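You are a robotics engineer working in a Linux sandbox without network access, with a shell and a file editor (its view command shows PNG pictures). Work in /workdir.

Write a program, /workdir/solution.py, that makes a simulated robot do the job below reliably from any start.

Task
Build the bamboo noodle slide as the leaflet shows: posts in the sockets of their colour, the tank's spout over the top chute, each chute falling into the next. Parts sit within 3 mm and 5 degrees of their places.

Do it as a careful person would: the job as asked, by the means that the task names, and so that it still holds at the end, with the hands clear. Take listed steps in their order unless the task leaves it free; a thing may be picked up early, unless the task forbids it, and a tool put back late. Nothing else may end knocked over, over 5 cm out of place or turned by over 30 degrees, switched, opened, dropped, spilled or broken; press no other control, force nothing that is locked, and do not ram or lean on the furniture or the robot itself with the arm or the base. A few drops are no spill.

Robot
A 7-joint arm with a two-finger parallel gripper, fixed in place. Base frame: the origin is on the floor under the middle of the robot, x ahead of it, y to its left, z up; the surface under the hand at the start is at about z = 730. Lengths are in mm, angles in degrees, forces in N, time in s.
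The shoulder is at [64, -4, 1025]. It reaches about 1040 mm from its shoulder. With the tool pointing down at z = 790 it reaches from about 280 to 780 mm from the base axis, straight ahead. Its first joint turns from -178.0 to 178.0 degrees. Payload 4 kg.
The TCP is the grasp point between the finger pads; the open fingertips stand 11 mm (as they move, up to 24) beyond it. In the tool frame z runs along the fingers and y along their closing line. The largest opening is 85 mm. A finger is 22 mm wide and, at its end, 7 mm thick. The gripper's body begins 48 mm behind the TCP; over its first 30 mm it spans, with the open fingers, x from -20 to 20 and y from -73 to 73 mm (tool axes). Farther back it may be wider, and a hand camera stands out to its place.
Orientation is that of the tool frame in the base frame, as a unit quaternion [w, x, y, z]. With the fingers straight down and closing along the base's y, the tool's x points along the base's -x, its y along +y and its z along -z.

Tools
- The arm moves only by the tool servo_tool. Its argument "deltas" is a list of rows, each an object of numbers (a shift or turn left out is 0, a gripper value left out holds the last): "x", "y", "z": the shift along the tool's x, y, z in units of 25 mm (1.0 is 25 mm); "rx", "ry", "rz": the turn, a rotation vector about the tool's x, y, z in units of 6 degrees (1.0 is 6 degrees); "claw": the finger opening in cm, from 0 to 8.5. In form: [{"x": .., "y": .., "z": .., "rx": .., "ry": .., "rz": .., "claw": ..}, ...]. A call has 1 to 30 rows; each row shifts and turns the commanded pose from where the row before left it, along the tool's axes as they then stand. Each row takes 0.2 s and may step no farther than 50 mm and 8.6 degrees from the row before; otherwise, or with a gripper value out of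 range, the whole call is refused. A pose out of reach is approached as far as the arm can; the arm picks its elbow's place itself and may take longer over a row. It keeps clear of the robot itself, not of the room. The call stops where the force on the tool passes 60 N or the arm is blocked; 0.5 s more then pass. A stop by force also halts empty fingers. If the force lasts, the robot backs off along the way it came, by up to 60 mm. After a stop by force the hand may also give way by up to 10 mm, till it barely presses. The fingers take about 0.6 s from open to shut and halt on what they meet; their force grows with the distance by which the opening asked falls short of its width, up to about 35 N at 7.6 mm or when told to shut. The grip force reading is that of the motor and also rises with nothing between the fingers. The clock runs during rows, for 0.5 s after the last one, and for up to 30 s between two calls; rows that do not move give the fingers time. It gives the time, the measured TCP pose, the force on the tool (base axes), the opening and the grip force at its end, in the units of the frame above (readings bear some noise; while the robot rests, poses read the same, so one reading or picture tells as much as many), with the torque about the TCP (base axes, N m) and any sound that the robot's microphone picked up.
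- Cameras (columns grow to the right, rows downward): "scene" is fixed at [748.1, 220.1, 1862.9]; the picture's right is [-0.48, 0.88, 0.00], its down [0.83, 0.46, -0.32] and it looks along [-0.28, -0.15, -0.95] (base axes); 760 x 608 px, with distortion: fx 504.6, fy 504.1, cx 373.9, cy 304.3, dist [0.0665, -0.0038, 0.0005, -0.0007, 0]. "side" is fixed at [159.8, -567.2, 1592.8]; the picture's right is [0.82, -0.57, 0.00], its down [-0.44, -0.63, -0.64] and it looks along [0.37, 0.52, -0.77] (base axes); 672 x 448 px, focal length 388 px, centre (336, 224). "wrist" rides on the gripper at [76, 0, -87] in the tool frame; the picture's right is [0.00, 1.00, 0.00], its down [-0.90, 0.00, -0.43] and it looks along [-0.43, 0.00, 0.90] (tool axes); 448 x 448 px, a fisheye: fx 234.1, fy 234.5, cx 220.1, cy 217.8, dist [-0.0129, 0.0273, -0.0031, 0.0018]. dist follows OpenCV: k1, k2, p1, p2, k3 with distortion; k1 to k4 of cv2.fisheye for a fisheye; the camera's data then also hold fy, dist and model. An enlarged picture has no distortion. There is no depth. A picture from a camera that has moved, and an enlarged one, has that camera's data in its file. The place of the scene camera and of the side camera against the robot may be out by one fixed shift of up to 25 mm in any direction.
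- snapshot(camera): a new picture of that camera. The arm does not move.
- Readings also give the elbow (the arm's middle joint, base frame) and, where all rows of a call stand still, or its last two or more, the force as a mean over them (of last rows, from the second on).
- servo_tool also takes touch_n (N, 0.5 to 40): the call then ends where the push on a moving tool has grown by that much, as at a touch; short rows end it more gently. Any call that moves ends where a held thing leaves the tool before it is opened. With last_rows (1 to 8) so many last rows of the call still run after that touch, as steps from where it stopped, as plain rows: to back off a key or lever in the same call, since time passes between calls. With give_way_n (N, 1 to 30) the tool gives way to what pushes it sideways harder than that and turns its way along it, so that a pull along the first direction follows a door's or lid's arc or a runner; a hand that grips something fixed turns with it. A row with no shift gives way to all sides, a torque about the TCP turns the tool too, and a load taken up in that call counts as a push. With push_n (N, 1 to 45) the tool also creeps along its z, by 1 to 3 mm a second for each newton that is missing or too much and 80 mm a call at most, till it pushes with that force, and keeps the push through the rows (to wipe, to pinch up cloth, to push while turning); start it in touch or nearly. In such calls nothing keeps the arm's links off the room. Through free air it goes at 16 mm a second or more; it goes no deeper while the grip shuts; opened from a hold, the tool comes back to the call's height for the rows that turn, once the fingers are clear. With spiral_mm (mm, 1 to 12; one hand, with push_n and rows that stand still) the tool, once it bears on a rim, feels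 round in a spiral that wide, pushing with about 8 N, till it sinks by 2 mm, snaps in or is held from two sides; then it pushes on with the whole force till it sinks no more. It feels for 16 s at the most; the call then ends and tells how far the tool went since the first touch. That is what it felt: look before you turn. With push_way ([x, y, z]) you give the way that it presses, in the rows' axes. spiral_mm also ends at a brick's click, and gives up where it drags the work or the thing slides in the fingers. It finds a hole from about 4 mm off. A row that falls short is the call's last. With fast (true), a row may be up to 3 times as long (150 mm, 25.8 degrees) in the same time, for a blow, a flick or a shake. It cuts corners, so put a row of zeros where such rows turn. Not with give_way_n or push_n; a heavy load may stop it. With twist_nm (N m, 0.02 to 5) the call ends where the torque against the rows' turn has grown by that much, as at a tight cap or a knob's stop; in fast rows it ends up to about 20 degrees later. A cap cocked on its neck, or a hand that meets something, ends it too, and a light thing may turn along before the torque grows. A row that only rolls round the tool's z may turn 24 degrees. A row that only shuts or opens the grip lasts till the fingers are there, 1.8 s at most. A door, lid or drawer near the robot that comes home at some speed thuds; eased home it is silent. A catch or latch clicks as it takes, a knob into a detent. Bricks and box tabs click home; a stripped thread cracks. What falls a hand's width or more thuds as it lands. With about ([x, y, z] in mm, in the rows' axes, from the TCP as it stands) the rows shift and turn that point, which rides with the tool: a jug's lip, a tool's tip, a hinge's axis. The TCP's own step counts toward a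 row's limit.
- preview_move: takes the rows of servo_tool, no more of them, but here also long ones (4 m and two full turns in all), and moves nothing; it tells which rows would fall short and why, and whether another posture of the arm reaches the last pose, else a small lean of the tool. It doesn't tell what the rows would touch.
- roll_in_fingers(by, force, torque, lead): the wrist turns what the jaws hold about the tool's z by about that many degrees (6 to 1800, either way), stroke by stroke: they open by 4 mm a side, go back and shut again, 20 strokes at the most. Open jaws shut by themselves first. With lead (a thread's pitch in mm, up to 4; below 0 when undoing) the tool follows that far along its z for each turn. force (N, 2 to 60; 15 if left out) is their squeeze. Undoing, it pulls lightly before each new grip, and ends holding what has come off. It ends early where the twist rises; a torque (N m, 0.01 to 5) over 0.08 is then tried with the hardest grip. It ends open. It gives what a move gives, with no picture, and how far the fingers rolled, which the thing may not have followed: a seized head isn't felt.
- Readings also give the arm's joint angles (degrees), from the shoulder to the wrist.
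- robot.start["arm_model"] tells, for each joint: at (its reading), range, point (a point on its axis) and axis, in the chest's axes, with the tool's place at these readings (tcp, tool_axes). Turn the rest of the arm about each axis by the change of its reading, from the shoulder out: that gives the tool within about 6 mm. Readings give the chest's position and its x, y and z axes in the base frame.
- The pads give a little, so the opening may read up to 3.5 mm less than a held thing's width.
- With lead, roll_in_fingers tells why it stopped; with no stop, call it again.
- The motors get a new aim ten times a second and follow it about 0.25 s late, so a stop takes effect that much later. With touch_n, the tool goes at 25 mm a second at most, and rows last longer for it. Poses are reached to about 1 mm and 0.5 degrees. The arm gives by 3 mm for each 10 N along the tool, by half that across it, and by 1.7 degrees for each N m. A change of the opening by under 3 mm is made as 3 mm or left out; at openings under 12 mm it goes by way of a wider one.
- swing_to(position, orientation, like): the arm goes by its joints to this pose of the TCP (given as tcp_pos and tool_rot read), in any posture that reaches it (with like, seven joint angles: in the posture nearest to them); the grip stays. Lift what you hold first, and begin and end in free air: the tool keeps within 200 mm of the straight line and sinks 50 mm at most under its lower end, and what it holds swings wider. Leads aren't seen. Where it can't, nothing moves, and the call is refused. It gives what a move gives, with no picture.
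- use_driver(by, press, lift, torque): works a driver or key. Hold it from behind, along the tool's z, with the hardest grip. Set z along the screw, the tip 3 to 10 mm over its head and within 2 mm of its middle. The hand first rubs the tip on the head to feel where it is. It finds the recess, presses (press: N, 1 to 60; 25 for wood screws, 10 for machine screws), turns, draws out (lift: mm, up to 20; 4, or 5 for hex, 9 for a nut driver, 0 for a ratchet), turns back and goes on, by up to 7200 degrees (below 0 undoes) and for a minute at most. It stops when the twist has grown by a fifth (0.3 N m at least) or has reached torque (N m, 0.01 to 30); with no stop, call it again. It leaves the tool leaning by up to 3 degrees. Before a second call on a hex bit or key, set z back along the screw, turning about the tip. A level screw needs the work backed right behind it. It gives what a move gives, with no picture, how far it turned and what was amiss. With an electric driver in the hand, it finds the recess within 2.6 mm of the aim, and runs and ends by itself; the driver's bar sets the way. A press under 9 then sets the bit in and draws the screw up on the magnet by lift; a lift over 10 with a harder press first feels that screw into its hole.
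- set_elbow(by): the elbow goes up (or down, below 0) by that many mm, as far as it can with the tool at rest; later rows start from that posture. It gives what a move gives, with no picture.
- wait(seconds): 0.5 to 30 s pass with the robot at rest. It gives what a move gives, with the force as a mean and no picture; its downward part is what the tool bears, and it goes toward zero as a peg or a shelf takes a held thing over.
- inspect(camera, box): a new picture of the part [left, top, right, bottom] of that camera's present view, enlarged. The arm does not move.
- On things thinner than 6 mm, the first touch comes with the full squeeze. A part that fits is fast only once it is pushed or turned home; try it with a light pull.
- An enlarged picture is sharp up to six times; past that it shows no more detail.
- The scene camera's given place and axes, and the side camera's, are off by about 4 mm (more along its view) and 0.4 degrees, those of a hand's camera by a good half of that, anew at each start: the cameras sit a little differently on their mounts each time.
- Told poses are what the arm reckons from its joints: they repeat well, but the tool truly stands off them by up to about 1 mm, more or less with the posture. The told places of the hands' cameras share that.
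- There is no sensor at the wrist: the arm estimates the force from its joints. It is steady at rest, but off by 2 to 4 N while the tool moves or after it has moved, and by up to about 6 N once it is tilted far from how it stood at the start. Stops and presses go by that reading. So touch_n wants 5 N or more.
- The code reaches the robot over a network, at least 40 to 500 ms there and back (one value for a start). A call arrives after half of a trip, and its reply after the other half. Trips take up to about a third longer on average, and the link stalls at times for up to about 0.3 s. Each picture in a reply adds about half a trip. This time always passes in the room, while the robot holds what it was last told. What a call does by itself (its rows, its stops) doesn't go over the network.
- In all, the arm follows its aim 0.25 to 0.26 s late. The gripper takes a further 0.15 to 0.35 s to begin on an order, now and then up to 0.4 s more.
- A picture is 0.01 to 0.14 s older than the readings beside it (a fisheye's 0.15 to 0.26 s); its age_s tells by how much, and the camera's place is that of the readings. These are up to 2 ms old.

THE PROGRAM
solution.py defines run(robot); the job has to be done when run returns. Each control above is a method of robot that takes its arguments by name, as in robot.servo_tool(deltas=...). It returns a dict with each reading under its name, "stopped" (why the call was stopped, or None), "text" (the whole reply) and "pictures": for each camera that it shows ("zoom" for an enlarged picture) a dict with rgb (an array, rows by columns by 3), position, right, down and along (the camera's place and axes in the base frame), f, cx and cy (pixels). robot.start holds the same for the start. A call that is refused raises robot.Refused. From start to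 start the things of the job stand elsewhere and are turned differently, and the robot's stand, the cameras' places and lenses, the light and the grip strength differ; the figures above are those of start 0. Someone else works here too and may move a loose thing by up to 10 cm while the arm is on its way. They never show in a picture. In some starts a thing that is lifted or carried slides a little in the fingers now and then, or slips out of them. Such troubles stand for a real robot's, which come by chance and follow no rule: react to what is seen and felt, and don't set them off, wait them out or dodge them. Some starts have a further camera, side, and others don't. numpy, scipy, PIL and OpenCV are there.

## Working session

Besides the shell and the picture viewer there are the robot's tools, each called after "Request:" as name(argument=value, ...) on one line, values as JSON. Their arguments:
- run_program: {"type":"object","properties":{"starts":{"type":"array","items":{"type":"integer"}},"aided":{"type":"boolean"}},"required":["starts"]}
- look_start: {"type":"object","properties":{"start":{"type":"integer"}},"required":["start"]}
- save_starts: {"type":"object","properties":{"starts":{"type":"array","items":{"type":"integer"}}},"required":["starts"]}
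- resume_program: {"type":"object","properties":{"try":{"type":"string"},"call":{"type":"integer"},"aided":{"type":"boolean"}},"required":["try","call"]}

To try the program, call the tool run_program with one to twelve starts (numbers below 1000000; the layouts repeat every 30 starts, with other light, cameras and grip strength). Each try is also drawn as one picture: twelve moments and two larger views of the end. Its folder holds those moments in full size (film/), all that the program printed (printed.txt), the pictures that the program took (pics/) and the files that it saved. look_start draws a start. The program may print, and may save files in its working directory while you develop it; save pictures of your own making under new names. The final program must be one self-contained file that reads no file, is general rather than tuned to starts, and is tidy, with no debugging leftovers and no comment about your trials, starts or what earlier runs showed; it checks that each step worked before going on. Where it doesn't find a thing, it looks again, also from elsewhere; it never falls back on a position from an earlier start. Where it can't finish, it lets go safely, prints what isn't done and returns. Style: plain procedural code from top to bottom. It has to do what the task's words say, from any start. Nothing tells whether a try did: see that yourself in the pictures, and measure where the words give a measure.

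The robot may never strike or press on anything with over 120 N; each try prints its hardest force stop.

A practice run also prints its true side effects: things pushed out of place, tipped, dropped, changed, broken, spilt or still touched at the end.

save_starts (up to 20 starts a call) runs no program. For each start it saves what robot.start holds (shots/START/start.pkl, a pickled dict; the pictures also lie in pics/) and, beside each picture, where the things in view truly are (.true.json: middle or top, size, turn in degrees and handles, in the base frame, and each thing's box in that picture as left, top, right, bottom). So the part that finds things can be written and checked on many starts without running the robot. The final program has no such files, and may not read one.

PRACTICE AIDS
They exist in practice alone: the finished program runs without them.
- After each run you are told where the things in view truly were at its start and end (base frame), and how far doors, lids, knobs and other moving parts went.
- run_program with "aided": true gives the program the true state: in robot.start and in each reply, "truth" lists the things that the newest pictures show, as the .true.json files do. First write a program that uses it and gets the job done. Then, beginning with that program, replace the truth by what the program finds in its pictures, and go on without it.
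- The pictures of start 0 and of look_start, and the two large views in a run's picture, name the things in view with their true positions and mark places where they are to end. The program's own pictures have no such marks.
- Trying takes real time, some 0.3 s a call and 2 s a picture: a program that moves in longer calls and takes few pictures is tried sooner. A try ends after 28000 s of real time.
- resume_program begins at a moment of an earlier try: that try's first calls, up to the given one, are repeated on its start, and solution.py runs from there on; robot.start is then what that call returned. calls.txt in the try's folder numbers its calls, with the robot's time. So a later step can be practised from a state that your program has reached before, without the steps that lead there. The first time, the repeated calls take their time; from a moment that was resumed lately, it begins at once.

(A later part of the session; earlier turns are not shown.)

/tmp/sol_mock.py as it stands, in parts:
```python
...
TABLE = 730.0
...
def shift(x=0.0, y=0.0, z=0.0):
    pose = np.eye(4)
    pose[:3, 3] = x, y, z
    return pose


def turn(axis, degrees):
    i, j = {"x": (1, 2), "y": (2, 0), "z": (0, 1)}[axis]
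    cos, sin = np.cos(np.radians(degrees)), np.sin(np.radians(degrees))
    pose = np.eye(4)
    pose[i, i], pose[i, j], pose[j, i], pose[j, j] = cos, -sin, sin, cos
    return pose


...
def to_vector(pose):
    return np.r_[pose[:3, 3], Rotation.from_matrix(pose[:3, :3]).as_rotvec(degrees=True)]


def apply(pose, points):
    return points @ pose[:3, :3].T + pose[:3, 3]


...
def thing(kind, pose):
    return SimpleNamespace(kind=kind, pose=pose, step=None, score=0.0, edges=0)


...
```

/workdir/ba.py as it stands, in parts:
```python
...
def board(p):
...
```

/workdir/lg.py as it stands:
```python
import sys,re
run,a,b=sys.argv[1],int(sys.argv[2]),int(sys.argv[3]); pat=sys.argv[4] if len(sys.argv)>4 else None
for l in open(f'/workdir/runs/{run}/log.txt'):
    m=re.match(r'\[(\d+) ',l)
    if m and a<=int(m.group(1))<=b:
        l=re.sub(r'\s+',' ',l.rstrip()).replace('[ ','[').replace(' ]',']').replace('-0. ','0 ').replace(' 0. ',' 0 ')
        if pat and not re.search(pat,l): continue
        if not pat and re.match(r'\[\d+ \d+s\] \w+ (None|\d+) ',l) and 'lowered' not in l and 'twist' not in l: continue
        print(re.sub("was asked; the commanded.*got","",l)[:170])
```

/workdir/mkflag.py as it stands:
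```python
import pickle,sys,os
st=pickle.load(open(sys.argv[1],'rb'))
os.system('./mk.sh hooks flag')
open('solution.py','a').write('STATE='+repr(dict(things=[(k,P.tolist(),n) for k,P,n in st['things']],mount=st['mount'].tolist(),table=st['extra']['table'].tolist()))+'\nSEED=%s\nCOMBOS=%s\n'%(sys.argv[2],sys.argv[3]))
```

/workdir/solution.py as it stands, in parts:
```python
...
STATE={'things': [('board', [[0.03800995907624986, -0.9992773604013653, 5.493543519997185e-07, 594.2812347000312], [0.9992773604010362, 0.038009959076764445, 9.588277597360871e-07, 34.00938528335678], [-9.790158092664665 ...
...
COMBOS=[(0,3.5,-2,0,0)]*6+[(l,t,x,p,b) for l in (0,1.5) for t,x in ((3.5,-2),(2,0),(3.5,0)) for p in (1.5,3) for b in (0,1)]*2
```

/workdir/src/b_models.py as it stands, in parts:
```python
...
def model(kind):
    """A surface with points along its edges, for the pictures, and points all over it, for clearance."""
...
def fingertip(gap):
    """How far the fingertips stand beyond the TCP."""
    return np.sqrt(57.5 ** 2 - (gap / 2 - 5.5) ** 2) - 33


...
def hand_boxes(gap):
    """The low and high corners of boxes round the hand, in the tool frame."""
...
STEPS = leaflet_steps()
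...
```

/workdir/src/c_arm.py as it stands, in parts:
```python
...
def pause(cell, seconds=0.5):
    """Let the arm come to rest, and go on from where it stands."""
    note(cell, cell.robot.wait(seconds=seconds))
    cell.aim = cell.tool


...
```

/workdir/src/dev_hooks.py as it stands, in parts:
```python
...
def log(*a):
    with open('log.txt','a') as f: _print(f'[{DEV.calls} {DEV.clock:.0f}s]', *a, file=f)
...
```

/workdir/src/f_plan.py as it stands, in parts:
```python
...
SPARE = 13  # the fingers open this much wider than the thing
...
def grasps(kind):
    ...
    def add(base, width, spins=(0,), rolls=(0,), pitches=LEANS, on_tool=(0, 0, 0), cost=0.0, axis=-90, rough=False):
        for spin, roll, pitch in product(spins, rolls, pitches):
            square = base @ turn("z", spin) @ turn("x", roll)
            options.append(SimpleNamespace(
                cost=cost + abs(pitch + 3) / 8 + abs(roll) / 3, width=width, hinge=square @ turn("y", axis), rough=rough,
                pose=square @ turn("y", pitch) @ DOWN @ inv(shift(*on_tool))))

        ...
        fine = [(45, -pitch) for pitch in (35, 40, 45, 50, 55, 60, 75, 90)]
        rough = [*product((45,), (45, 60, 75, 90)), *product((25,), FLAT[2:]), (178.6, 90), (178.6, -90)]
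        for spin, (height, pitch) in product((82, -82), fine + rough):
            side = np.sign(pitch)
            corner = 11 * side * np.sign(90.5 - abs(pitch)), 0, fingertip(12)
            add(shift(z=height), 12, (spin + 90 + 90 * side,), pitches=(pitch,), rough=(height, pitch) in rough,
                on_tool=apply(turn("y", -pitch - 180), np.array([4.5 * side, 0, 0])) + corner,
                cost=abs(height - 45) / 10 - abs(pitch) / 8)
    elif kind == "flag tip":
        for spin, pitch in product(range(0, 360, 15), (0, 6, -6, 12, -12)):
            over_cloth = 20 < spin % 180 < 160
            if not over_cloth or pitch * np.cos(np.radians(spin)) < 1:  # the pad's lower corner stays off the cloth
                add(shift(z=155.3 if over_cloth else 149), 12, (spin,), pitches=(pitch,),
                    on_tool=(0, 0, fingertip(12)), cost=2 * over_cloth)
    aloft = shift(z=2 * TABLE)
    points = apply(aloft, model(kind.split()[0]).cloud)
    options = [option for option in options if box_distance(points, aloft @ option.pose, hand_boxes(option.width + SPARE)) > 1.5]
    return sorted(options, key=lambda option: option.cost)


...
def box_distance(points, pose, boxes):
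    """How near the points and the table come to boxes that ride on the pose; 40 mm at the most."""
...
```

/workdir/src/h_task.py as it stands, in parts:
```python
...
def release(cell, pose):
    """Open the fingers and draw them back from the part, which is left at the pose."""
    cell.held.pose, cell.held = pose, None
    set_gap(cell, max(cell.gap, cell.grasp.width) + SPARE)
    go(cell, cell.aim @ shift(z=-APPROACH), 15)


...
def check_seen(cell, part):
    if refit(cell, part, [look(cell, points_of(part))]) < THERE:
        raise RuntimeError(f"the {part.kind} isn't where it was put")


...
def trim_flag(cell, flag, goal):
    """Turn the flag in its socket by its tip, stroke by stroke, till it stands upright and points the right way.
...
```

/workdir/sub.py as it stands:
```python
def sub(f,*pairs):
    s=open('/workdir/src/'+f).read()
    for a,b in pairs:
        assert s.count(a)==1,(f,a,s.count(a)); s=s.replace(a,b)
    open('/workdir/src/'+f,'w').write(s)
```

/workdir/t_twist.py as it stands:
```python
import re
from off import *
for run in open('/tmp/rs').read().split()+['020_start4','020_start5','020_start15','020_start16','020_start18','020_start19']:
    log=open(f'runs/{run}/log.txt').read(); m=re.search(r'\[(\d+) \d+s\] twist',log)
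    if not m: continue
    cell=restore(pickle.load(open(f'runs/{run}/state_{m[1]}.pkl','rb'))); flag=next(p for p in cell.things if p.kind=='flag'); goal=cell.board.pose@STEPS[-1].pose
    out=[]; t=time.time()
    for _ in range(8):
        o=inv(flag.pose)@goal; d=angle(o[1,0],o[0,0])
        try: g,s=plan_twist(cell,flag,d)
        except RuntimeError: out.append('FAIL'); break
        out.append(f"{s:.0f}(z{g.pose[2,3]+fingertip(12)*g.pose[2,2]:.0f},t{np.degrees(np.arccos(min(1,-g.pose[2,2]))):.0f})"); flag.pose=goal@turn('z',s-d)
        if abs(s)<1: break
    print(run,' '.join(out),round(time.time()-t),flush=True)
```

```bash
cd /workdir && python - <<'E'
from sub import sub
sub('f_plan.py',('''    elif kind == "flag tip":
''','''    elif kind == "flag tip":  # beside the cloth, or down to its top edge
'''),('''            if not over_cloth or pitch * np.cos(np.radians(spin)) < 1:  # the pad's lower corner stays off the cloth
                add(shift(z=155.3 if over_cloth else 149), 12, (spin,), pitches=(pitch,),
                    on_tool=(0, 0, fingertip(12)), cost=2 * over_cloth)
    aloft = shift(z=2 * TABLE)
    points = apply(aloft, model(kind.split()[0]).cloud)
    options = [option for option in options if box_distance(points, aloft @ option.pose, hand_boxes(option.width + SPARE)) > 1.5]
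    return sorted(options, key=lambda option: option.cost)
''','''            add(shift(z=155 + abs(pitch) / 10 if over_cloth else 149), 12, (spin,), pitches=(pitch,),
                on_tool=(0, 0, fingertip(12)), cost=2 * over_cloth)
    options.sort(key=lambda option: option.cost)
    if kind == "flag tip":
        return options
    aloft = shift(z=2 * TABLE)
    points = apply(aloft, model(kind).cloud)
    return [option for option in options if box_distance(points, aloft @ option.pose, hand_boxes(option.width + SPARE)) > 1.5]
'''))
E
python t_twist.py
cat > src/dev_flag.py <<'E'

def build(cell, unsure):
    st = STATE
    cell.things = [thing(k, np.array(P)) for k, P, n in st['things']]
    for p, (k, P, n) in zip(cell.things, st['things']): p.step = n
    cell.board = next(p for p in cell.things if p.kind == 'board'); cell.mount = np.array(st['mount']); cell.table = np.array(st['table'])
    cell.robot.start = dict(cell.robot.start, pictures=cell.robot.snapshot(camera='wrist')['pictures'])
    pause(cell)
    flag = next(p for p in cell.things if p.kind == 'flag'); goal = cell.board.pose @ STEPS[-1].pose
    for yaw in COMBOS:
        try:
            trim_flag(cell, flag, goal @ turn('z', yaw))
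            log('TRIAL', yaw, to_vector(inv(goal @ turn('z', yaw)) @ flag.pose))
        except RuntimeError as e:
            log('TRIALFAIL', yaw, e)
            if cell.held: release(cell, flag.pose)
            check_seen(cell, flag)
E
python mkflag.py runs/022_start40/state_664.pkl 0 '[0,-150,0,-135,0,-160,0,-120,0,-150,0,-140,0,-150,0]'
```

```text
021_start1 70(z156,t6) 36(z149,t6) -0(z149,t6) 2
021_start13 70(z156,t12) 51(z149,t6) -0(z149,t6) 1
021_start14 70(z156,t6) 66(z149,t6) -0(z149,t6) 1
021_start17 50(z156,t12) 50(z156,t6) 35(z149,t6) 0(z149,t6) 4
021_start3 70(z156,t12) 81(z149,t12) 0(z149,t6) 1
021_start38 70(z156,t12) 70(z149,t12) 11(z149,t6) 0(z149,t6) 2
021_start45 50(z156,t6) 50(z156,t6) 30(z149,t6) 22(z149,t6) 0(z149,t6) 5
021_start46 70(z156,t12) 70(z149,t12) 11(z149,t6) -0(z149,t6) 2
021_start48 70(z156,t6) 23(z149,t6) -0(z149,t6) 1
021_start49 70(z156,t12) 70(z149,t12) 10(z149,t6) 0(z149,t6) 2
021_start5 50(z156,t12) 50(z156,t6) 51(z149,t6) -0(z149,t6) 4
021_start7 90(z156,t6) 0(z149,t6) 0
022_start30 70(z156,t6) 66(z149,t12) -0(z149,t6) 1
022_start32 70(z156,t6) 81(z149,t12) -0(z149,t6) 1
022_start34 70(z156,t12) 82(z149,t12) -0(z149,t6) 1
022_start36 50(z156,t12) 50(z156,t12) 51(z149,t12) 0(z149,t6) 4
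022_start39 70(z156,t6) 36(z149,t6) 0(z149,t6) 1
022_start40 70(z156,t12) 70(z149,t12) 10(z149,t6) -0(z149,t6) 2
022_start41 90(z156,t6) 77(z149,t12) 0(z149,t6) 1
022_start63 70(z156,t6) 70(z156,t6) 12(z149,t6) 0(z149,t6) 2
022_start67 76(z149,t6) 0(z149,t6) 0
022_start7 90(z156,t6) 1(z149,t6) -0(z149,t6) 0
022_start74 70(z156,t6) 65(z149,t6) 0(z149,t6) 1
020_start4 90(z156,t12) 59(z149,t6) 0(z149,t6) 1
020_start5 70(z156,t12) 70(z149,t12) 11(z149,t6) 0(z149,t6) 2
020_start15 45(z149,t0) 0(z149,t6) 0
020_start16 70(z156,t12) 70(z149,t12) 10(z149,t6) 0(z149,t6) 2
020_start19 70(z156,t6) 70(z149,t12) 10(z149,t6) 0(z149,t6) 2
```

Request:
resume_program(try="022_start40", call=664)

```text
start 40: the program ran to its end; ended at 1934 s after 410 calls; force stops 0; side effects: none; picture: runs/024_start40/film.png
truly, at the start (base frame, mm): noodle slide board middle [468.0, 80.0, 752.0], turned -90.0 degrees; short bamboo post middle [347.0, 313.0, 758.0], turned -149.0 degrees; short bamboo post middle [661.0, 252.0, 758.0], turned 3.0 degrees; medium bamboo post middle [380.0, 461.0, 784.0], turned -178.0 degrees; medium bamboo post middle [323.0, 419.0, 784.0], turned -15.0 degrees; long bamboo post middle [293.0, 132.0, 808.0], turned -137.0 degrees; long bamboo post middle [328.0, 502.0, 808.0], turned -60.0 degrees; tank bamboo post middle [401.0, 371.0, 836.0], turned 139.0 degrees; bamboo chute middle [464.0, 407.0, 758.0], turned -90.0 degrees; bamboo chute middle [537.0, 512.0, 758.0], turned -96.0 degrees; bamboo chute middle [725.0, 382.0, 758.0], turned 48.0 degrees; bamboo water tank middle [331.0, -356.0, 760.0], turned -15.0 degrees; tank lid middle [627.0, -395.0, 744.0], turned 68.0 degrees; catch tub middle [381.0, -193.0, 751.0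], turned 67.0 degrees; bamboo sieve middle [520.0, -193.0, 746.0], turned -2.0 degrees; dipping cup middle [351.0, -455.0, 754.0], turned -172.0 degrees
truly, at the end (base frame, mm): noodle slide board middle [468.0, 80.0, 752.0], turned -90.0 degrees; short bamboo post middle [388.0, 78.0, 778.0], turned 88.0 degrees; short bamboo post middle [388.0, -22.0, 778.0], turned -41.0 degrees; medium bamboo post middle [543.0, -45.0, 803.0], turned -164.0 degrees; medium bamboo post middle [443.0, -45.0, 803.0], turned -133.0 degrees; long bamboo post middle [566.0, 15.0, 828.0], turned -97.0 degrees; long bamboo post middle [566.0, 115.0, 828.0], turned -90.0 degrees; tank bamboo post middle [566.0, 207.0, 856.0], turned 107.0 degrees; bamboo chute middle [494.0, -45.0, 873.0], turned 180.0 degrees; bamboo chute middle [388.0, 27.0, 823.0], turned 90.0 degrees; bamboo chute middle [566.0, 66.0, 923.0], turned -90.0 degrees; bamboo water tank middle [566.0, 190.0, 980.0], turned -89.0 degrees; tank lid middle [565.0, 207.0, 1017.0], turned 112.0 degrees; catch tub middle [393.0, 159.0, 771.0], turned 130.0 degrees; bamboo sieve middle [394.0, 158.0, 781.0], turned 42.0 degrees; dipping cup middle [479.0, 40.0, 774.0], turned -81.0 degrees
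```

```bash
cd /workdir; grep -E "TRIAL|PRINT|stop" runs/024_start40/log.txt | head -60; ls runs | tail -20; ls src; cat mk.sh src/mk.sh 2>/dev/null
```

```text
[56 1320s] TRIAL 0 [-0.28  0.71 -2.76  0.02  0.33  0.09]
[109 1404s] TRIAL -150 [ 0.5  -0.29 -1.66  0.38  0.46 -0.07]
[160 1485s] TRIAL 0 [-0.37  0.57 -2.87  0.25  0.5  -0.15]
[209 1562s] TRIAL -135 [-0.03 -0.51 -2.18  0.41  0.87 -0.05]
[242 1616s] TRIAL 0 [-0.32  0.43 -2.44  0.17  0.13  0.42]
[270 1663s]   stop servo_tool stopped in row 3: the held thing left the tool;  [-2.2, 1.8, 0.2] [479.8, 210.3, 934.0]
[284 1687s] TRIALFAIL -160 the flag isn't where it was
[293 1706s] TRIALFAIL 0 the flag isn't where it was
[306 1733s]   stop servo_tool stopped in row 8: the force on the tool changed  [-0.8, 0.9, -0.3] [476.9, 215.2, 928.4]
[307 1734s] TRIALFAIL -120 the hand met something at the flag
[335 1786s] TRIALFAIL 0 the flag isn't where it was
[345 1806s] TRIALFAIL -150 the flag isn't where it was
[354 1822s] TRIALFAIL 0 the flag isn't where it was
[383 1877s] TRIALFAIL -140 the flag isn't where it was
[392 1897s] TRIALFAIL 0 the flag isn't where it was
[402 1917s] TRIALFAIL -150 the flag isn't where it was
[408 1930s] TRIALFAIL 0 the flag isn't where it was
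021_start45
021_start46
021_start48
021_start49
021_start5
021_start7
022_start30
022_start32
022_start34
022_start36
022_start39
022_start40
022_start41
022_start42
022_start63
022_start67
022_start7
022_start74
023_start41
024_start40
a_head.py
b_models.py
c_arm.py
d_vision.py
dev_exp.py
dev_flag.py
dev_hooks.py
dev_sieve.py
dev_survey.py
e_search.py
f_plan.py
g_look.py
h_task.py
#!/bin/bash
cd /workdir
python - "$@" <<'P'
import glob,sys
s=''.join(open(f).read() for f in sorted(glob.glob('src/[a-z]_*.py')))
s=s.rstrip('\n')+'\n'
for f in sys.argv[1:]: s+=open(f'src/dev_{f}.py').read()
open('solution.py','w').write(s)
compile(s,'solution.py','exec')
P
```

```bash
cd /workdir; python lg.py 024_start40 236 310 | cut -c1-260; cat src/dev_flag.py; ls runs/024_start40 runs/024_start40/film
```

```text
[242 1616s] fits flag 0.72 n112 d [0.17 0.46 -0.16 -0.17 -0.13 0.42] at [483.51 209.35 747.56]
[242 1616s] twist -160.4 -50.0 tilt 6
[246 1622s] fits flag 0.70 n113 d [0.02 -0.11 -0.11 -0.02 -0.05 0.03] at [483.6 209.23 747.47]
[250 1630s] gripped 11.9 off [0.13 -0.27 0.31 0.41 -0.01 -0.03] j3 -22.3
[257 1640s] fits flag 0.64 n124 d [-0.33 0.2 -0.25 -0.02 0.1 -0.23] at [483.04 209.39 747.2]
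[257 1640s] twist -110.2 -70.0 tilt 12
[262 1650s] fits flag 0.71 n99 d [0.4 0.93 0.05 0.01 0.07 -0.03] at [483.34 210.33 747.24]
[265 1653s] fits flag 0.74 n100 d [0.62 0.92 0.44 -0.06 0.03 -0.85] at [483.42 210.06 747.65]
[269 1661s] gripped 11.9 off [-1.92 -0.51 -3.15 0.35 -0.43 -0.15] j3 0.6
[270 1663s] stop servo_tool stopped in row 3: the held thing left the tool; [-2.2, 1.8, 0.2] [479.8, 210.3, 934.0]
[276 1672s] fits flag 0.22 n97 d [-3.44 2.31 -0.04 -0.66 -1.46 0.29] at [482.12 211.43 747.59]
[276 1672s] twist -40.5 -40.48038784127651 tilt 6
[281 1682s] fits flag 0.31 n99 d [0.5 -1. -0.31 -1.02 0.38 0.56] at [482.26 208.93 747.62]
[284 1687s] fits flag 0.26 n99 d [0.38 -0.91 -0.11 -0.92 0.24 -0.86] at [481.91 209.34 747.77]
[284 1687s] TRIALFAIL -160 the flag isn't where it was
[286 1690s] fits flag 0.25 n99 d [0.13 -0.03 0.12 0.03 0.01 -0.38] at [481.91 209.4 747.88]
[286 1690s] twist 120.8 90.0 tilt 12
[290 1700s] fits flag 0.21 n100 d [0.29 -0.52 0.25 0.34 -0.55 -0.33] at [482.88 209.38 747.97]
[293 1706s] fits flag 0.29 n82 d [0.52 -0.21 0.32 0.33 -0.8 0.12] at [483.59 209.64 748.01]
[295 1710s] fits flag 0.28 n82 d [-0.12 0.1 0.09 -0.07 -0.03 0.4] at [483.61 209.59 748.12]
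[295 1710s] twist 0.2 0.2239939758451862 tilt 0
[300 1719s] fits flag 0.26 n95 d [-0.03 0.14 -0.04 -0.1 -0.15 -0.93] at [483.52 209.69 748.09]
[303 1724s] fits flag 0.33 n88 d [0.28 0.05 -0.08 -0.27 -0.23 -1.32] at [483.83 209.39 748.09]
[306 1733s] stop servo_tool stopped in row 8: the force on the tool changed [-0.8, 0.9, -0.3] [476.9, 215.2, 928.4]
[307 1734s] TRIALFAIL -120 the hand met something at the flag
[309 1736s] fits flag 0.32 n87 d [0.28 -0.16 -0.09 -0.05 -0.05 -0.42] at [484.05 209.21 748.02]
[309 1736s] twist 122.0 90.0 tilt 12

def build(cell, unsure):
    st = STATE
    cell.things = [thing(k, np.array(P)) for k, P, n in st['things']]
    for p, (k, P, n) in zip(cell.things, st['things']): p.step = n
    cell.board = next(p for p in cell.things if p.kind == 'board'); cell.mount = np.array(st['mount']); cell.table = np.array(st['table'])
    cell.robot.start = dict(cell.robot.start, pictures=cell.robot.snapshot(camera='wrist')['pictures'])
    pause(cell)
    flag = next(p for p in cell.things if p.kind == 'flag'); goal = cell.board.pose @ STEPS[-1].pose
    for yaw in COMBOS:
        try:
            trim_flag(cell, flag, goal @ turn('z', yaw))
            log('TRIAL', yaw, to_vector(inv(goal @ turn('z', yaw)) @ flag.pose))
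        except RuntimeError as e:
            log('TRIALFAIL', yaw, e)
            if cell.held: release(cell, flag.pose)
            check_seen(cell, flag)
runs/024_start40:
calls.txt
film
film.png
log.txt
looks.pkl
pics
printed.txt
solution.py
trace.txt

runs/024_start40/film:
00_0s.png
01_64s.png
02_130s.png
03_211s.png
04_332s.png
05_459s.png
06_703s.png
07_922s.png
08_1138s.png
09_1401s.png
10_1637s.png
11_1934s.png
```

```bash
cd /workdir; cat src/h_task.py
```

```text
# ---------------------------------------------------------------- taking and placing

def close_in(cell, part, grasp):
    """Go to the part, look at it again, go down over it and shut the fingers."""
    set_gap(cell, grasp.width + SPARE)
    travel(cell, part.pose @ grasp.pose @ shift(z=-APPROACH))
    before = part.pose
    if refit(cell, part, [look(cell, points_of(part))], doubt=8) < 0.3 or apart(before, part.pose)[0] > 8:
        raise RuntimeError(f"the {part.kind} isn't where it was")
    tool = part.pose @ grasp.pose
    go(cell, tool @ shift(z=-30), 15)
    pause(cell)
    if not move(cell, tool, 5, touch_n=8) and apart(cell.tool, tool)[0] > 2:
        go(cell, tool @ shift(z=-APPROACH), 15)
        raise RuntimeError(f"the hand met something at the {part.kind}")
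    if part.kind == "sieve":  # a hard first touch may flick it away
        set_gap(cell, grasp.width - 3)
    set_gap(cell, 0)
    cell.held, cell.grasp, cell.grip = part, grasp, inv(cell.tool) @ part.pose
    if abs(cell.gap - grasp.width) > 4:
        release(cell, part.pose)
        raise RuntimeError(f"the grip on the {part.kind} is wrong")


def release(cell, pose):
    """Open the fingers and draw them back from the part, which is left at the pose."""
    cell.held.pose, cell.held = pose, None
    set_gap(cell, max(cell.gap, cell.grasp.width) + SPARE)
    go(cell, cell.aim @ shift(z=-APPROACH), 15)


def lower(cell, goal, depth):
    """Bring the held part down to the goal by touch. Gives how far above it the part stops."""
    tool = goal @ inv(cell.grip)
    go(cell, shift(z=cell.aim[2, 3] - tool[2, 3]) @ tool, 15)
    for height, step in (depth + 18, 5), (-3.5, 3), (-14, 3):
        free = move(cell, shift(z=height) @ tool, step, touch_n=12)
        if not free or height < 0 and cell.tool[2, 3] - tool[2, 3] > height + 1.5:
            break
        pause(cell)
    if depth and 2.5 < cell.tool[2, 3] - tool[2, 3] < depth + 6:  # it has met a rim, so feel round for the way in
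        note(cell, cell.robot.servo_tool(deltas=[{}] * 3, push_n=14, spiral_mm=4, push_way=(-cell.tool[2, :3]).tolist()))
    pause(cell)
    check_grip(cell)
    return cell.tool[2, 3] - tool[2, 3]


def take(cell, job):
    """Lift the job's part. If it slides as it is lifted off the table, it is put back."""
    part = job.part
    part.pose = job.take @ inv(job.grasp.pose)
    cell.tried.append(job.take)
    close_in(cell, part, job.grasp)
    start, lying = part.pose, on_table(part)
    go(cell, shift(z=LIFT + (0 if lying else DEPTH[part.kind])) @ cell.aim, 12)
    if (sight_held(cell)[1] > 2 * SLID or unseen(part)) and lying:
        lower(cell, start, 0)
        release(cell, start)
        raise RuntimeError(f"the {part.kind} has slid in the fingers")


def sight_seat(cell, step, views):
    """The pose that a step's part is to have, by the board and by the parts that are to carry it."""
    level, seat = cell.board.pose, cell.board.pose @ step.pose
    fit(cell, cell.board, views, np.array([3, 3, 0.5, 0.05, 0.05, 0.3]), shift(*seat[:3, 3]))
    board, cell.board.pose = cell.board.pose, level
    if cell.board.edges < 60:
        board = level
    elif cell.board.score < THERE:
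        raise RuntimeError("the board isn't where it was")
    offsets = []
    for number in step.on:
        support, top = placed(cell, number), np.array([0, 0, model(STEPS[number].kind).high[2]])
        support.pose = board @ STEPS[number].pose
        expected = apply(support.pose, top)
        fit(cell, support, views, np.array([3, 3, 0.5, 0.3, 0.3, 0.001 if support.kind in ROUND else 2]), shift(*expected))
        if support.edges > 40:
            if support.score < THERE:
                raise RuntimeError(f"the {support.kind} isn't in its place")
            offsets.append(apply(support.pose, top) - expected)
    return shift(*np.mean(offsets or [np.zeros(3)], 0)) @ board @ step.pose


def vantage(cell, tool):
    """A clear pose beside this one, from which the camera sees past the held part."""
    points, side = obstacles(cell, cell.held), unit(tool[:3, 1] * [1, 1, 0])
    ahead = np.cross(side, [0, 0, -1])
    poses = [shift(*side * aside + ahead * back) @ tool for back in (-45, 0) for aside in (60, -60, 35, -35, 0)]
    enough = min(15, room_at(cell, points, tool) - 3)
    return max(poses, key=lambda pose: min(leg_clearance(cell, points, straight(pose, tool)), enough) + min(joint_room(pose), 3))


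def stand_for(cell, goal):
    """The cost and the tool's pose with which the part, as it is held now, can be set at the goal."""
    kind, grasp = cell.held.kind, SimpleNamespace(pose=inv(cell.grip), width=cell.grasp.width)
    return best_stand(obstacles(cell, cell.held), goal, grasp, yaws_for(kind, goal), DEPTH[kind] + LIFT)


def put(cell, goal, step=None):
    """Set the held part down at the goal: the seat of a step, or a place on the table. Gives where it should be then."""
    part = cell.held
    depth = DEPTH[part.kind] if step else 0
    for _ in range(4):
        tool = stand_for(cell, goal)[1]
        if tool is None:
            raise RuntimeError(f"the {part.kind} is held too awry")
        seat = tool @ cell.grip
        if not travel(cell, vantage(cell, shift(z=depth + LIFT) @ tool) if step else shift(z=APPROACH) @ tool):
            continue
        view, shifted = sight_held(cell)
        if shifted > SLID:
            continue
        if step and unseen(part):
            raise RuntimeError(f"the {part.kind} isn't where it was in the fingers")
        if step:
            views = [view, look(cell, apply(goal, model(part.kind).cloud * [1.3, 1.3, 0]))]
            seat = sight_seat(cell, step, views) @ inv(goal) @ seat
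        if -8 < lower(cell, seat, depth) < max(4, depth / 2) or not step:
            release(cell, cell.tool @ cell.grip if step else seat)
            return seat
        go(cell, shift(z=depth + LIFT) @ seat @ inv(cell.grip), 10)
    raise RuntimeError(f"the {part.kind} doesn't go in")


def put_aside(cell):
    """Set the held part down at a free place."""
    pause(cell)
    check_grip(cell)
    part, upward = cell.held, (cell.tool @ cell.grip)[2, :3]
    for most, rest in product((HARD, np.inf), sorted(rests(part.kind, True), key=lambda rest: -rest[2, :3] @ upward)):
        for pose in free_places(cell, part, rest):
            if stand_for(cell, pose)[0] < most:
                put(cell, pose)
                return
    raise RuntimeError(f"there is no place for the {part.kind}")


def check_seen(cell, part):
    if refit(cell, part, [look(cell, points_of(part))]) < THERE:
        raise RuntimeError(f"the {part.kind} isn't where it was put")


def nudge(cell, kind):
    """Push a part that can't be taken where it lies a little way into the open."""
    for part in loose_parts(cell):
        poses = part.kind == kind and plan_nudge(cell, part)
        if poses:
            set_gap(cell, 0)
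            travel(cell, poses[0] @ shift(z=-APPROACH))
            if move(cell, poses[0], 5, touch_n=8):
                move(cell, poses[1], 3, touch_n=8)
            go(cell, cell.aim @ shift(z=-APPROACH), 15)
            return


def trim_flag(cell, flag, goal):
    """Turn the flag in its socket by its tip, stroke by stroke, till it stands upright and points the right way.

    Its foot is set down against the cloth's side of the socket, where the wall keeps it from leaning over.
    """
    propped = shift(z=160) @ turn("y", -2.5) @ shift(z=-160)
    proppings = 0
    for _ in range(9):
        offset = inv(flag.pose) @ goal
        degrees, lean = angle(offset[1, 0], offset[0, 0]), angle(norm(offset[:2, 2]), offset[2, 2])
        proppings += abs(degrees) < 2.5
        if abs(degrees) < 2.5 and (lean < 1.8 or proppings > 3):
            return
        grasp, stroke = plan_twist(cell, flag, degrees)
        close_in(cell, flag, grasp)
        turned = shift(*apply(flag.pose, IN_SOCKET) - apply(goal, IN_SOCKET)) @ goal @ turn("z", stroke - degrees)
        for pose in turned, turned @ propped, shift(z=-3) @ turned @ propped:
            leg = straight(cell.aim @ cell.grip, pose)
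            follow(cell, steps(lambda share: leg(share) @ inv(cell.grip), 10))
        release(cell, turned)
        check_seen(cell, flag)
    raise RuntimeError("the flag doesn't stay turned")


def do_step(cell, number):
    """Do the next job toward a step, and mark its part once that is seen to sit right."""
    step = STEPS[number]
    goal = cell.board.pose @ step.pose
    near = [part for part in loose_parts(cell) if part.kind == step.kind and apart(part.pose, goal)[0] < 5]
    if near and step.kind == "flag":
        trim_flag(cell, near[0], goal)
        near[0].step = number
    elif near and misfit(near[0], goal) < 0.8:
        near[0].step = number
    else:
        job = plan_step(cell, step.kind, goal)
        if job.cost == np.inf:
            nudge(cell, step.kind)
            raise RuntimeError(f"the {step.kind} can't be taken to its place from where it was")
        take(cell, job)
        seat = put(cell, job.goal, step if job.goal is goal else None)
        check_seen(cell, job.part)
        if job.goal is goal and step.kind != "flag":
            if misfit(job.part, seat) > 1:
                raise RuntimeError(f"the {step.kind} doesn't sit right")
            job.part.step = number


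def give_up(cell):
    """Set down what is held, wherever the hand is if need be, and draw the hand clear."""
    try:
        if cell.held:
            move(cell, shift(z=TABLE - cell.aim[2, 3]) @ cell.aim, 5, touch_n=8)
            release(cell, cell.tool @ cell.grip)
        rise(cell, max(cell.aim[2, 3], TABLE + 400))
    except (RuntimeError, cell.robot.Refused) as trouble:
        print(f"The hand isn't clear: {trouble}.")
    print("Not done:", ", ".join(f"{STEPS[number].kind} (step {number + 1})" for number in open_steps(cell)) or "the last check")


def run(robot):
    cell = SimpleNamespace(robot=robot, things=[], tried=[], board=None, table=None, mount=np.eye(4), held=None, grip=None)
    note(cell, robot.start)
    cell.aim = cell.tool
    build(cell, True)


def build(cell, unsure):
    troubles = []
    for _ in range(80):
        try:
            if cell.held:
                put_aside(cell)
            if not open_steps(cell):
                survey(cell)
                if open_steps(cell):
                    raise RuntimeError(f"the {STEPS[open_steps(cell)[0]].kind} has left its place")
                print("The noodle slide is built.")
                return
            if unsure:
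                survey(cell)
            unsure = False
            do_step(cell, open_steps(cell)[0])
        except (RuntimeError, cell.robot.Refused) as trouble:
            print(f"Looking again, since {trouble}.")
            unsure = True
            troubles.append((len(open_steps(cell)), str(trouble)))
            if len(troubles) == 20 or troubles.count(troubles[-1]) == 4:
                break
    give_up(cell)
```

View /workdir/runs/024_start40/film.png

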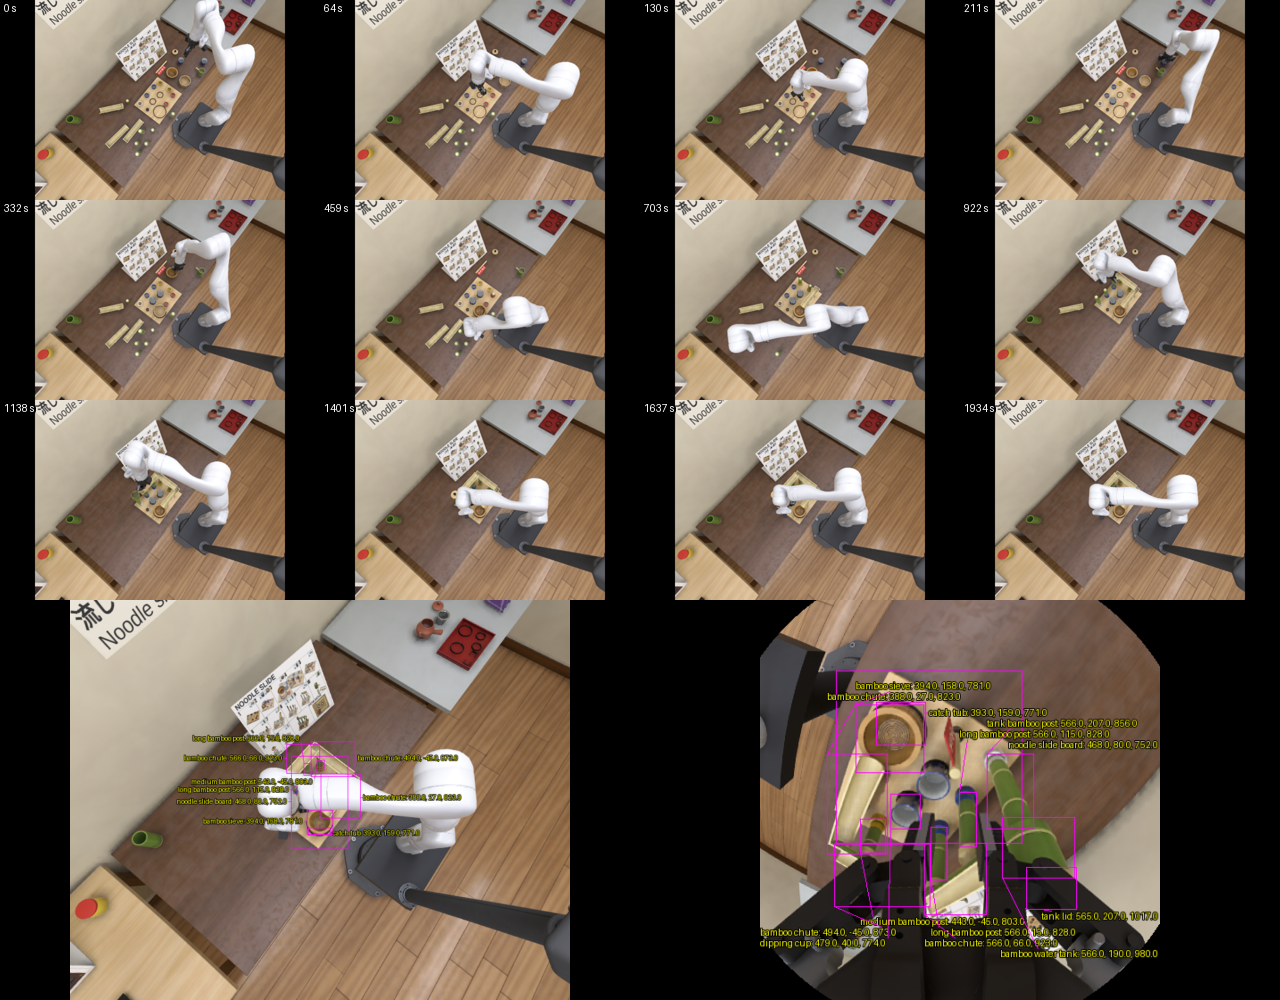

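```bash
cd /workdir; sed -n 255,290p runs/024_start40/calls.txt | cut -c1-250; ls runs/024_start40/pics | tail -90 | tr '\n' ' '; python lg.py 024_start40 0 242 "gripped|twist|TRIAL" | cut -c1-200
```

```text
255 476.6 s wait
256 476.9 s inspect
257 478.5 s wait
258 478.8 s inspect
259 481.3 s servo_tool
260 483.2 s servo_tool
261 484.5 s wait
262 488.4 s servo_tool
263 489.8 s wait
264 492.1 s servo_tool
265 494.1 s servo_tool
266 495.5 s wait
267 495.8 s inspect
268 499.0 s servo_tool
269 500.9 s servo_tool
270 503.9 s swing_to
271 507.0 s swing_to
272 508.4 s wait
273 508.7 s inspect
274 511.2 s servo_tool
275 512.5 s wait
276 512.9 s inspect
277 514.6 s servo_tool
278 516.0 s wait
279 518.2 s servo_tool
280 520.2 s servo_tool
281 521.8 s servo_tool
282 523.2 s wait
283 523.5 s inspect
284 525.4 s servo_tool
285 530.1 s swing_to
286 534.8 s swing_to
287 536.1 s wait
288 536.5 s inspect
289 538.1 s wait
290 538.5 s inspect
1132_zoom.json 1132_zoom.png 1136_zoom.json 1136_zoom.png 1138_zoom.json 1138_zoom.png 720_wrist.json 720_wrist.png 725_zoom.json 725_zoom.png 728_zoom.json 728_zoom.png 740_zoom.json 740_zoom.png 744_zoom.json 744_zoom.png 747_zoom.json 747_zoom.png 758_zoom.json 758_zoom.png 762_zoom.json 762_zoom.png 765_zoom.json 765_zoom.png 776_zoom.json 776_zoom.png 780_zoom.json 780_zoom.png 792_zoom.json 792_zoom.png 797_zoom.json 797_zoom.png 800_zoom.json 800_zoom.png 811_zoom.json 811_zoom.png 816_zoom.json 816_zoom.png 819_zoom.json 819_zoom.png 831_zoom.json 831_zoom.png 835_zoom.json 835_zoom.png 846_zoom.json 846_zoom.png 850_zoom.json 850_zoom.png 853_zoom.json 853_zoom.png 864_zoom.json 864_zoom.png 868_zoom.json 868_zoom.png 871_zoom.json 871_zoom.png 883_zoom.json 883_zoom.png 887_zoom.json 887_zoom.png 898_zoom.json 898_zoom.png 903_zoom.json 903_zoom.png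 906_zoom.json 906_zoom.png 917_zoom.json 917_zoom.png 921_zoom.json 921_zoom.png 933_zoom.json 933_zoom.png 937_zoom.json 937_zoom.png 948_zoom.json 948_zoom.png 952_zoom.json 952_zoom.png 955_zoom.json 955_zoom.png 966_zoom.json 966_zoom.png 970_zoom.json 970_zoom.png 982_zoom.json 982_zoom.png 987_zoom.json 987_zoom.png 990_zoom.json 990_zoom.png [2 1232s] twist 150.5 70.0 tilt 12
[13 1251s] gripped 11.9 off [-1.05 0.34 0.17 -0.04 -0.07 0.12] j3 0.7
[20 1263s] twist 80.3 70.0 tilt 12
[31 1283s] gripped 11.5 off [0.1 -0.21 -0.29 -0.13 0.02 -0.08] j3 -2.2
[38 1294s] twist 10.1 10.113287657878214 tilt 6
[49 1310s] gripped 11.5 off [0.7 -0.12 0.1 0.1 -0.14 -0.] j3 -0.9
[56 1320s] TRIAL 0 [-0.28 0.71 -2.76 0.02 0.33 0.09]
[56 1320s] twist -150.1 -50.0 tilt 6
[64 1333s] gripped 11.9 off [0.11 0.07 -0.34 0.18 0.14 -0.25] j3 -9.5
[71 1343s] twist -100.3 -70.0 tilt 6
[83 1364s] gripped 11.9 off [-1.65 1.34 -2.6 -0.46 -0.01 -0.09] j3 -2.0
[90 1375s] twist -32.0 -31.968019966075577 tilt 6
[102 1394s] gripped 11.5 off [-0.47 0.03 -1.4 -0.04 0.1 -0.27] j3 -2.1
[109 1404s] TRIAL -150 [0.5 -0.29 -1.66 0.38 0.46 -0.07]
[109 1404s] twist 150.1 70.0 tilt 12
[117 1418s] gripped 11.9 off [-0.17 -0.13 -0.78 0.01 0.36 0.38] j3 12.1
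[124 1428s] twist 80.1 70.0 tilt 12
[135 1449s] gripped 11.5 off [-0.26 0.43 0.25 0.04 0.17 -0.05] j3 -0.7
[142 1460s] twist 10.2 10.174836965306726 tilt 6
[153 1476s] gripped 11.5 off [-0.3 -0.45 0.14 0.19 -0.01 -0.09] j3 -0.8
[160 1485s] TRIAL 0 [-0.37 0.57 -2.87 0.25 0.5 -0.15]
[160 1485s] twist -134.9 -50.0 tilt 6
[168 1499s] gripped 11.9 off [0.98 -0.54 -0.56 0.36 0.27 -0.04] j3 -9.2
[175 1509s] twist -84.7 -70.0 tilt 12
[187 1530s] gripped 11.9 off [-1.51 0.55 -3.27 -0.34 -0.06 0.25] j3 -0.9
[194 1540s] twist -17.1 -17.14706383834363 tilt 6
[202 1553s] gripped 11.5 off [-0.97 1.1 -2.4 0.03 -0.21 0.18] j3 13.3
[209 1562s] TRIAL -135 [-0.03 -0.51 -2.18 0.41 0.87 -0.05]
[209 1562s] twist 135.1 70.0 tilt 12
[217 1575s] gripped 11.5 off [-0.33 0.28 -1.84 -0.02 -0.25 0.07] j3 18.1
[224 1586s] twist 66.0 66.03883558550129 tilt 12
[235 1606s] gripped 11.9 off [-0.5 -0.41 0.34 0.23 0.19 0.14] j3 -0.6
[242 1616s] TRIAL 0 [-0.32 0.43 -2.44 0.17 0.13 0.42]
[242 1616s] twist -160.4 -50.0 tilt 6
```

```bash
cd /workdir; ls runs/024_start40/pics/*.png | sed 's/.*\///' | sort -n | tr '\n' ' '; grep -n "" runs/024_start40/calls.txt | sed -n 980,1010p; sed -n 262,280p runs/024_start40/trace.txt | cut -c1-400
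```

```text
720_wrist.png 725_zoom.png 728_zoom.png 740_zoom.png 744_zoom.png 747_zoom.png 758_zoom.png 762_zoom.png 765_zoom.png 776_zoom.png 780_zoom.png 792_zoom.png 797_zoom.png 800_zoom.png 811_zoom.png 816_zoom.png 819_zoom.png 831_zoom.png 835_zoom.png 846_zoom.png 850_zoom.png 853_zoom.png 864_zoom.png 868_zoom.png 871_zoom.png 883_zoom.png 887_zoom.png 898_zoom.png 903_zoom.png 906_zoom.png 917_zoom.png 921_zoom.png 933_zoom.png 937_zoom.png 948_zoom.png 952_zoom.png 955_zoom.png 966_zoom.png 970_zoom.png 982_zoom.png 987_zoom.png 990_zoom.png 1001_zoom.png 1006_zoom.png 1009_zoom.png 1011_zoom.png 1015_zoom.png 1018_zoom.png 1020_zoom.png 1025_zoom.png 1029_zoom.png 1035_zoom.png 1040_zoom.png 1043_zoom.png 1054_zoom.png 1058_zoom.png 1061_zoom.png 1063_zoom.png 1068_zoom.png 1071_zoom.png 1073_zoom.png 1078_zoom.png 1081_zoom.png 1083_zoom.png 1088_zoom.png 1091_zoom.png 1102_zoom.png 1107_zoom.png 1110_zoom.png 1112_zoom.png 1116_zoom.png 1119_zoom.png 1121_zoom.png 1127_zoom.png 1130_zoom.png 1132_zoom.png 1136_zoom.png 1138_zoom.png 980:980 1751.8 s wait
981:981 1752.2 s inspect
982:982 1756.1 s servo_tool
983:983 1757.4 s wait
984:984 1759.7 s servo_tool
985:985 1761.2 s servo_tool
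986:986 1764.7 s servo_tool
987:987 1765.9 s servo_tool
988:988 1767.2 s servo_tool
989:989 1769.0 s servo_tool
990:990 1771.1 s servo_tool
991:991 1772.5 s wait
992:992 1772.8 s inspect
993:993 1775.8 s servo_tool
994:994 1779.7 s swing_to
995:995 1781.0 s wait
996:996 1781.4 s inspect
997:997 1784.8 s servo_tool
998:998 1786.1 s wait
999:999 1786.5 s inspect
1000:1000 1790.2 s wait
1001:1001 1790.5 s inspect
1002:1002 1795.6 s servo_tool
1003:1003 1796.9 s servo_tool
1004:1004 1799.2 s swing_to
1005:1005 1800.6 s wait
1006:1006 1800.9 s inspect
1007:1007 1804.2 s servo_tool
1008:1008 1805.6 s wait
1009:1009 1805.9 s inspect
1010:1010 1809.4 s wait
262 inspect None None None None None [64, 64, 384, 384]
263 servo_tool [466.2, 206.6, 985.8] [-3.8, -0.3, 0.5] 25.5 0.2 [28.2, 15.7, -1.7, 101.0, 5.7, 52.1, 157.5] 
264 wait [466.2, 206.6, 985.9] [-3.8, -0.3, 0.6] 25.5 0.1 [28.2, 15.7, -1.7, 101.0, 5.7, 52.1, 157.5] 
265 inspect None None None None None [184, 126, 293, 235]
266 servo_tool [472.7, 208.0, 957.4] [-0.7, 1.4, -1.1] 25.5 0.1 [27.7, 18.8, -1.7, 102.4, 5.7, 48.2, 156.7] 
267 wait [472.7, 208.1, 957.4] [-0.8, 1.4, -1.1] 25.5 0.0 [27.7, 18.7, -1.7, 102.4, 5.7, 48.1, 156.7] 
268 servo_tool [479.2, 210.2, 929.6] [-2.3, 1.5, 4.7] 25.5 0.5 [29.4, 21.4, 0.3, 104.3, 5.7, 43.3, 156.6] 
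269 servo_tool [480.1, 209.2, 931.3] [-3.2, 0.6, 5.0] 11.9 40.0 [29.8, 21.2, 0.6, 104.5, 6.3, 43.0, 156.0] 
270 servo_tool [479.8, 210.3, 934.0] [-2.2, 1.8, 0.2] 0.0 32.8 [34.2, 21.5, 4.3, 103.5, 7.4, 44.8, 142.1] 
271 servo_tool [480.9, 213.0, 934.2] [-3.7, -0.1, 3.3] 0.0 32.2 [47.8, 27.6, 20.2, 94.5, 2.4, 57.3, 88.7] 
272 servo_tool [481.5, 213.3, 934.0] [-3.8, -0.8, 8.8] 0.0 32.2 [47.8, 27.6, 20.2, 94.5, 2.5, 57.0, 88.6] 
273 servo_tool [481.3, 213.2, 934.1] [-2.9, 2.1, -2.7] 24.8 0.0 [47.8, 27.6, 20.2, 94.6, 2.5, 57.1, 88.5] 
274 servo_tool [473.0, 221.6, 986.9] [-2.4, -0.5, -1.5] 24.8 0.1 [48.9, 24.1, 19.5, 89.2, 3.8, 66.2, 87.8] 
275 wait [473.0, 221.7, 986.9] [-2.2, -0.6, -1.3] 24.8 0.1 [48.9, 24.2, 19.5, 89.1, 3.8, 66.4, 87.8] 
276 inspect None None None None None [185, 127, 292, 234]
277 servo_tool [473.0, 221.6, 986.9] [-2.3, -0.6, -1.4] 24.8 0.1 [48.9, 24.2, 19.5, 89.1, 3.8, 66.4, 87.8] 
278 servo_tool [474.0, 221.0, 1017.5] [-2.4, -0.3, -1.8] 24.8 0.0 [48.5, 22.7, 19.3, 85.3, 4.2, 71.4, 88.3] 
279 swing_to [467.7, 216.6, 986.4] [-0.9, 0.6, -2.5] 24.8 0.1 [32.6, 20.2, 1.5, 93.4, 5.8, 61.4, 131.9] 
280 wait [467.6, 216.7, 986.4] [-0.9, 0.6, -2.5] 24.8 0.0 [32.7, 20.2, 1.5, 93.4, 5.8, 61.5, 131.8] 
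```

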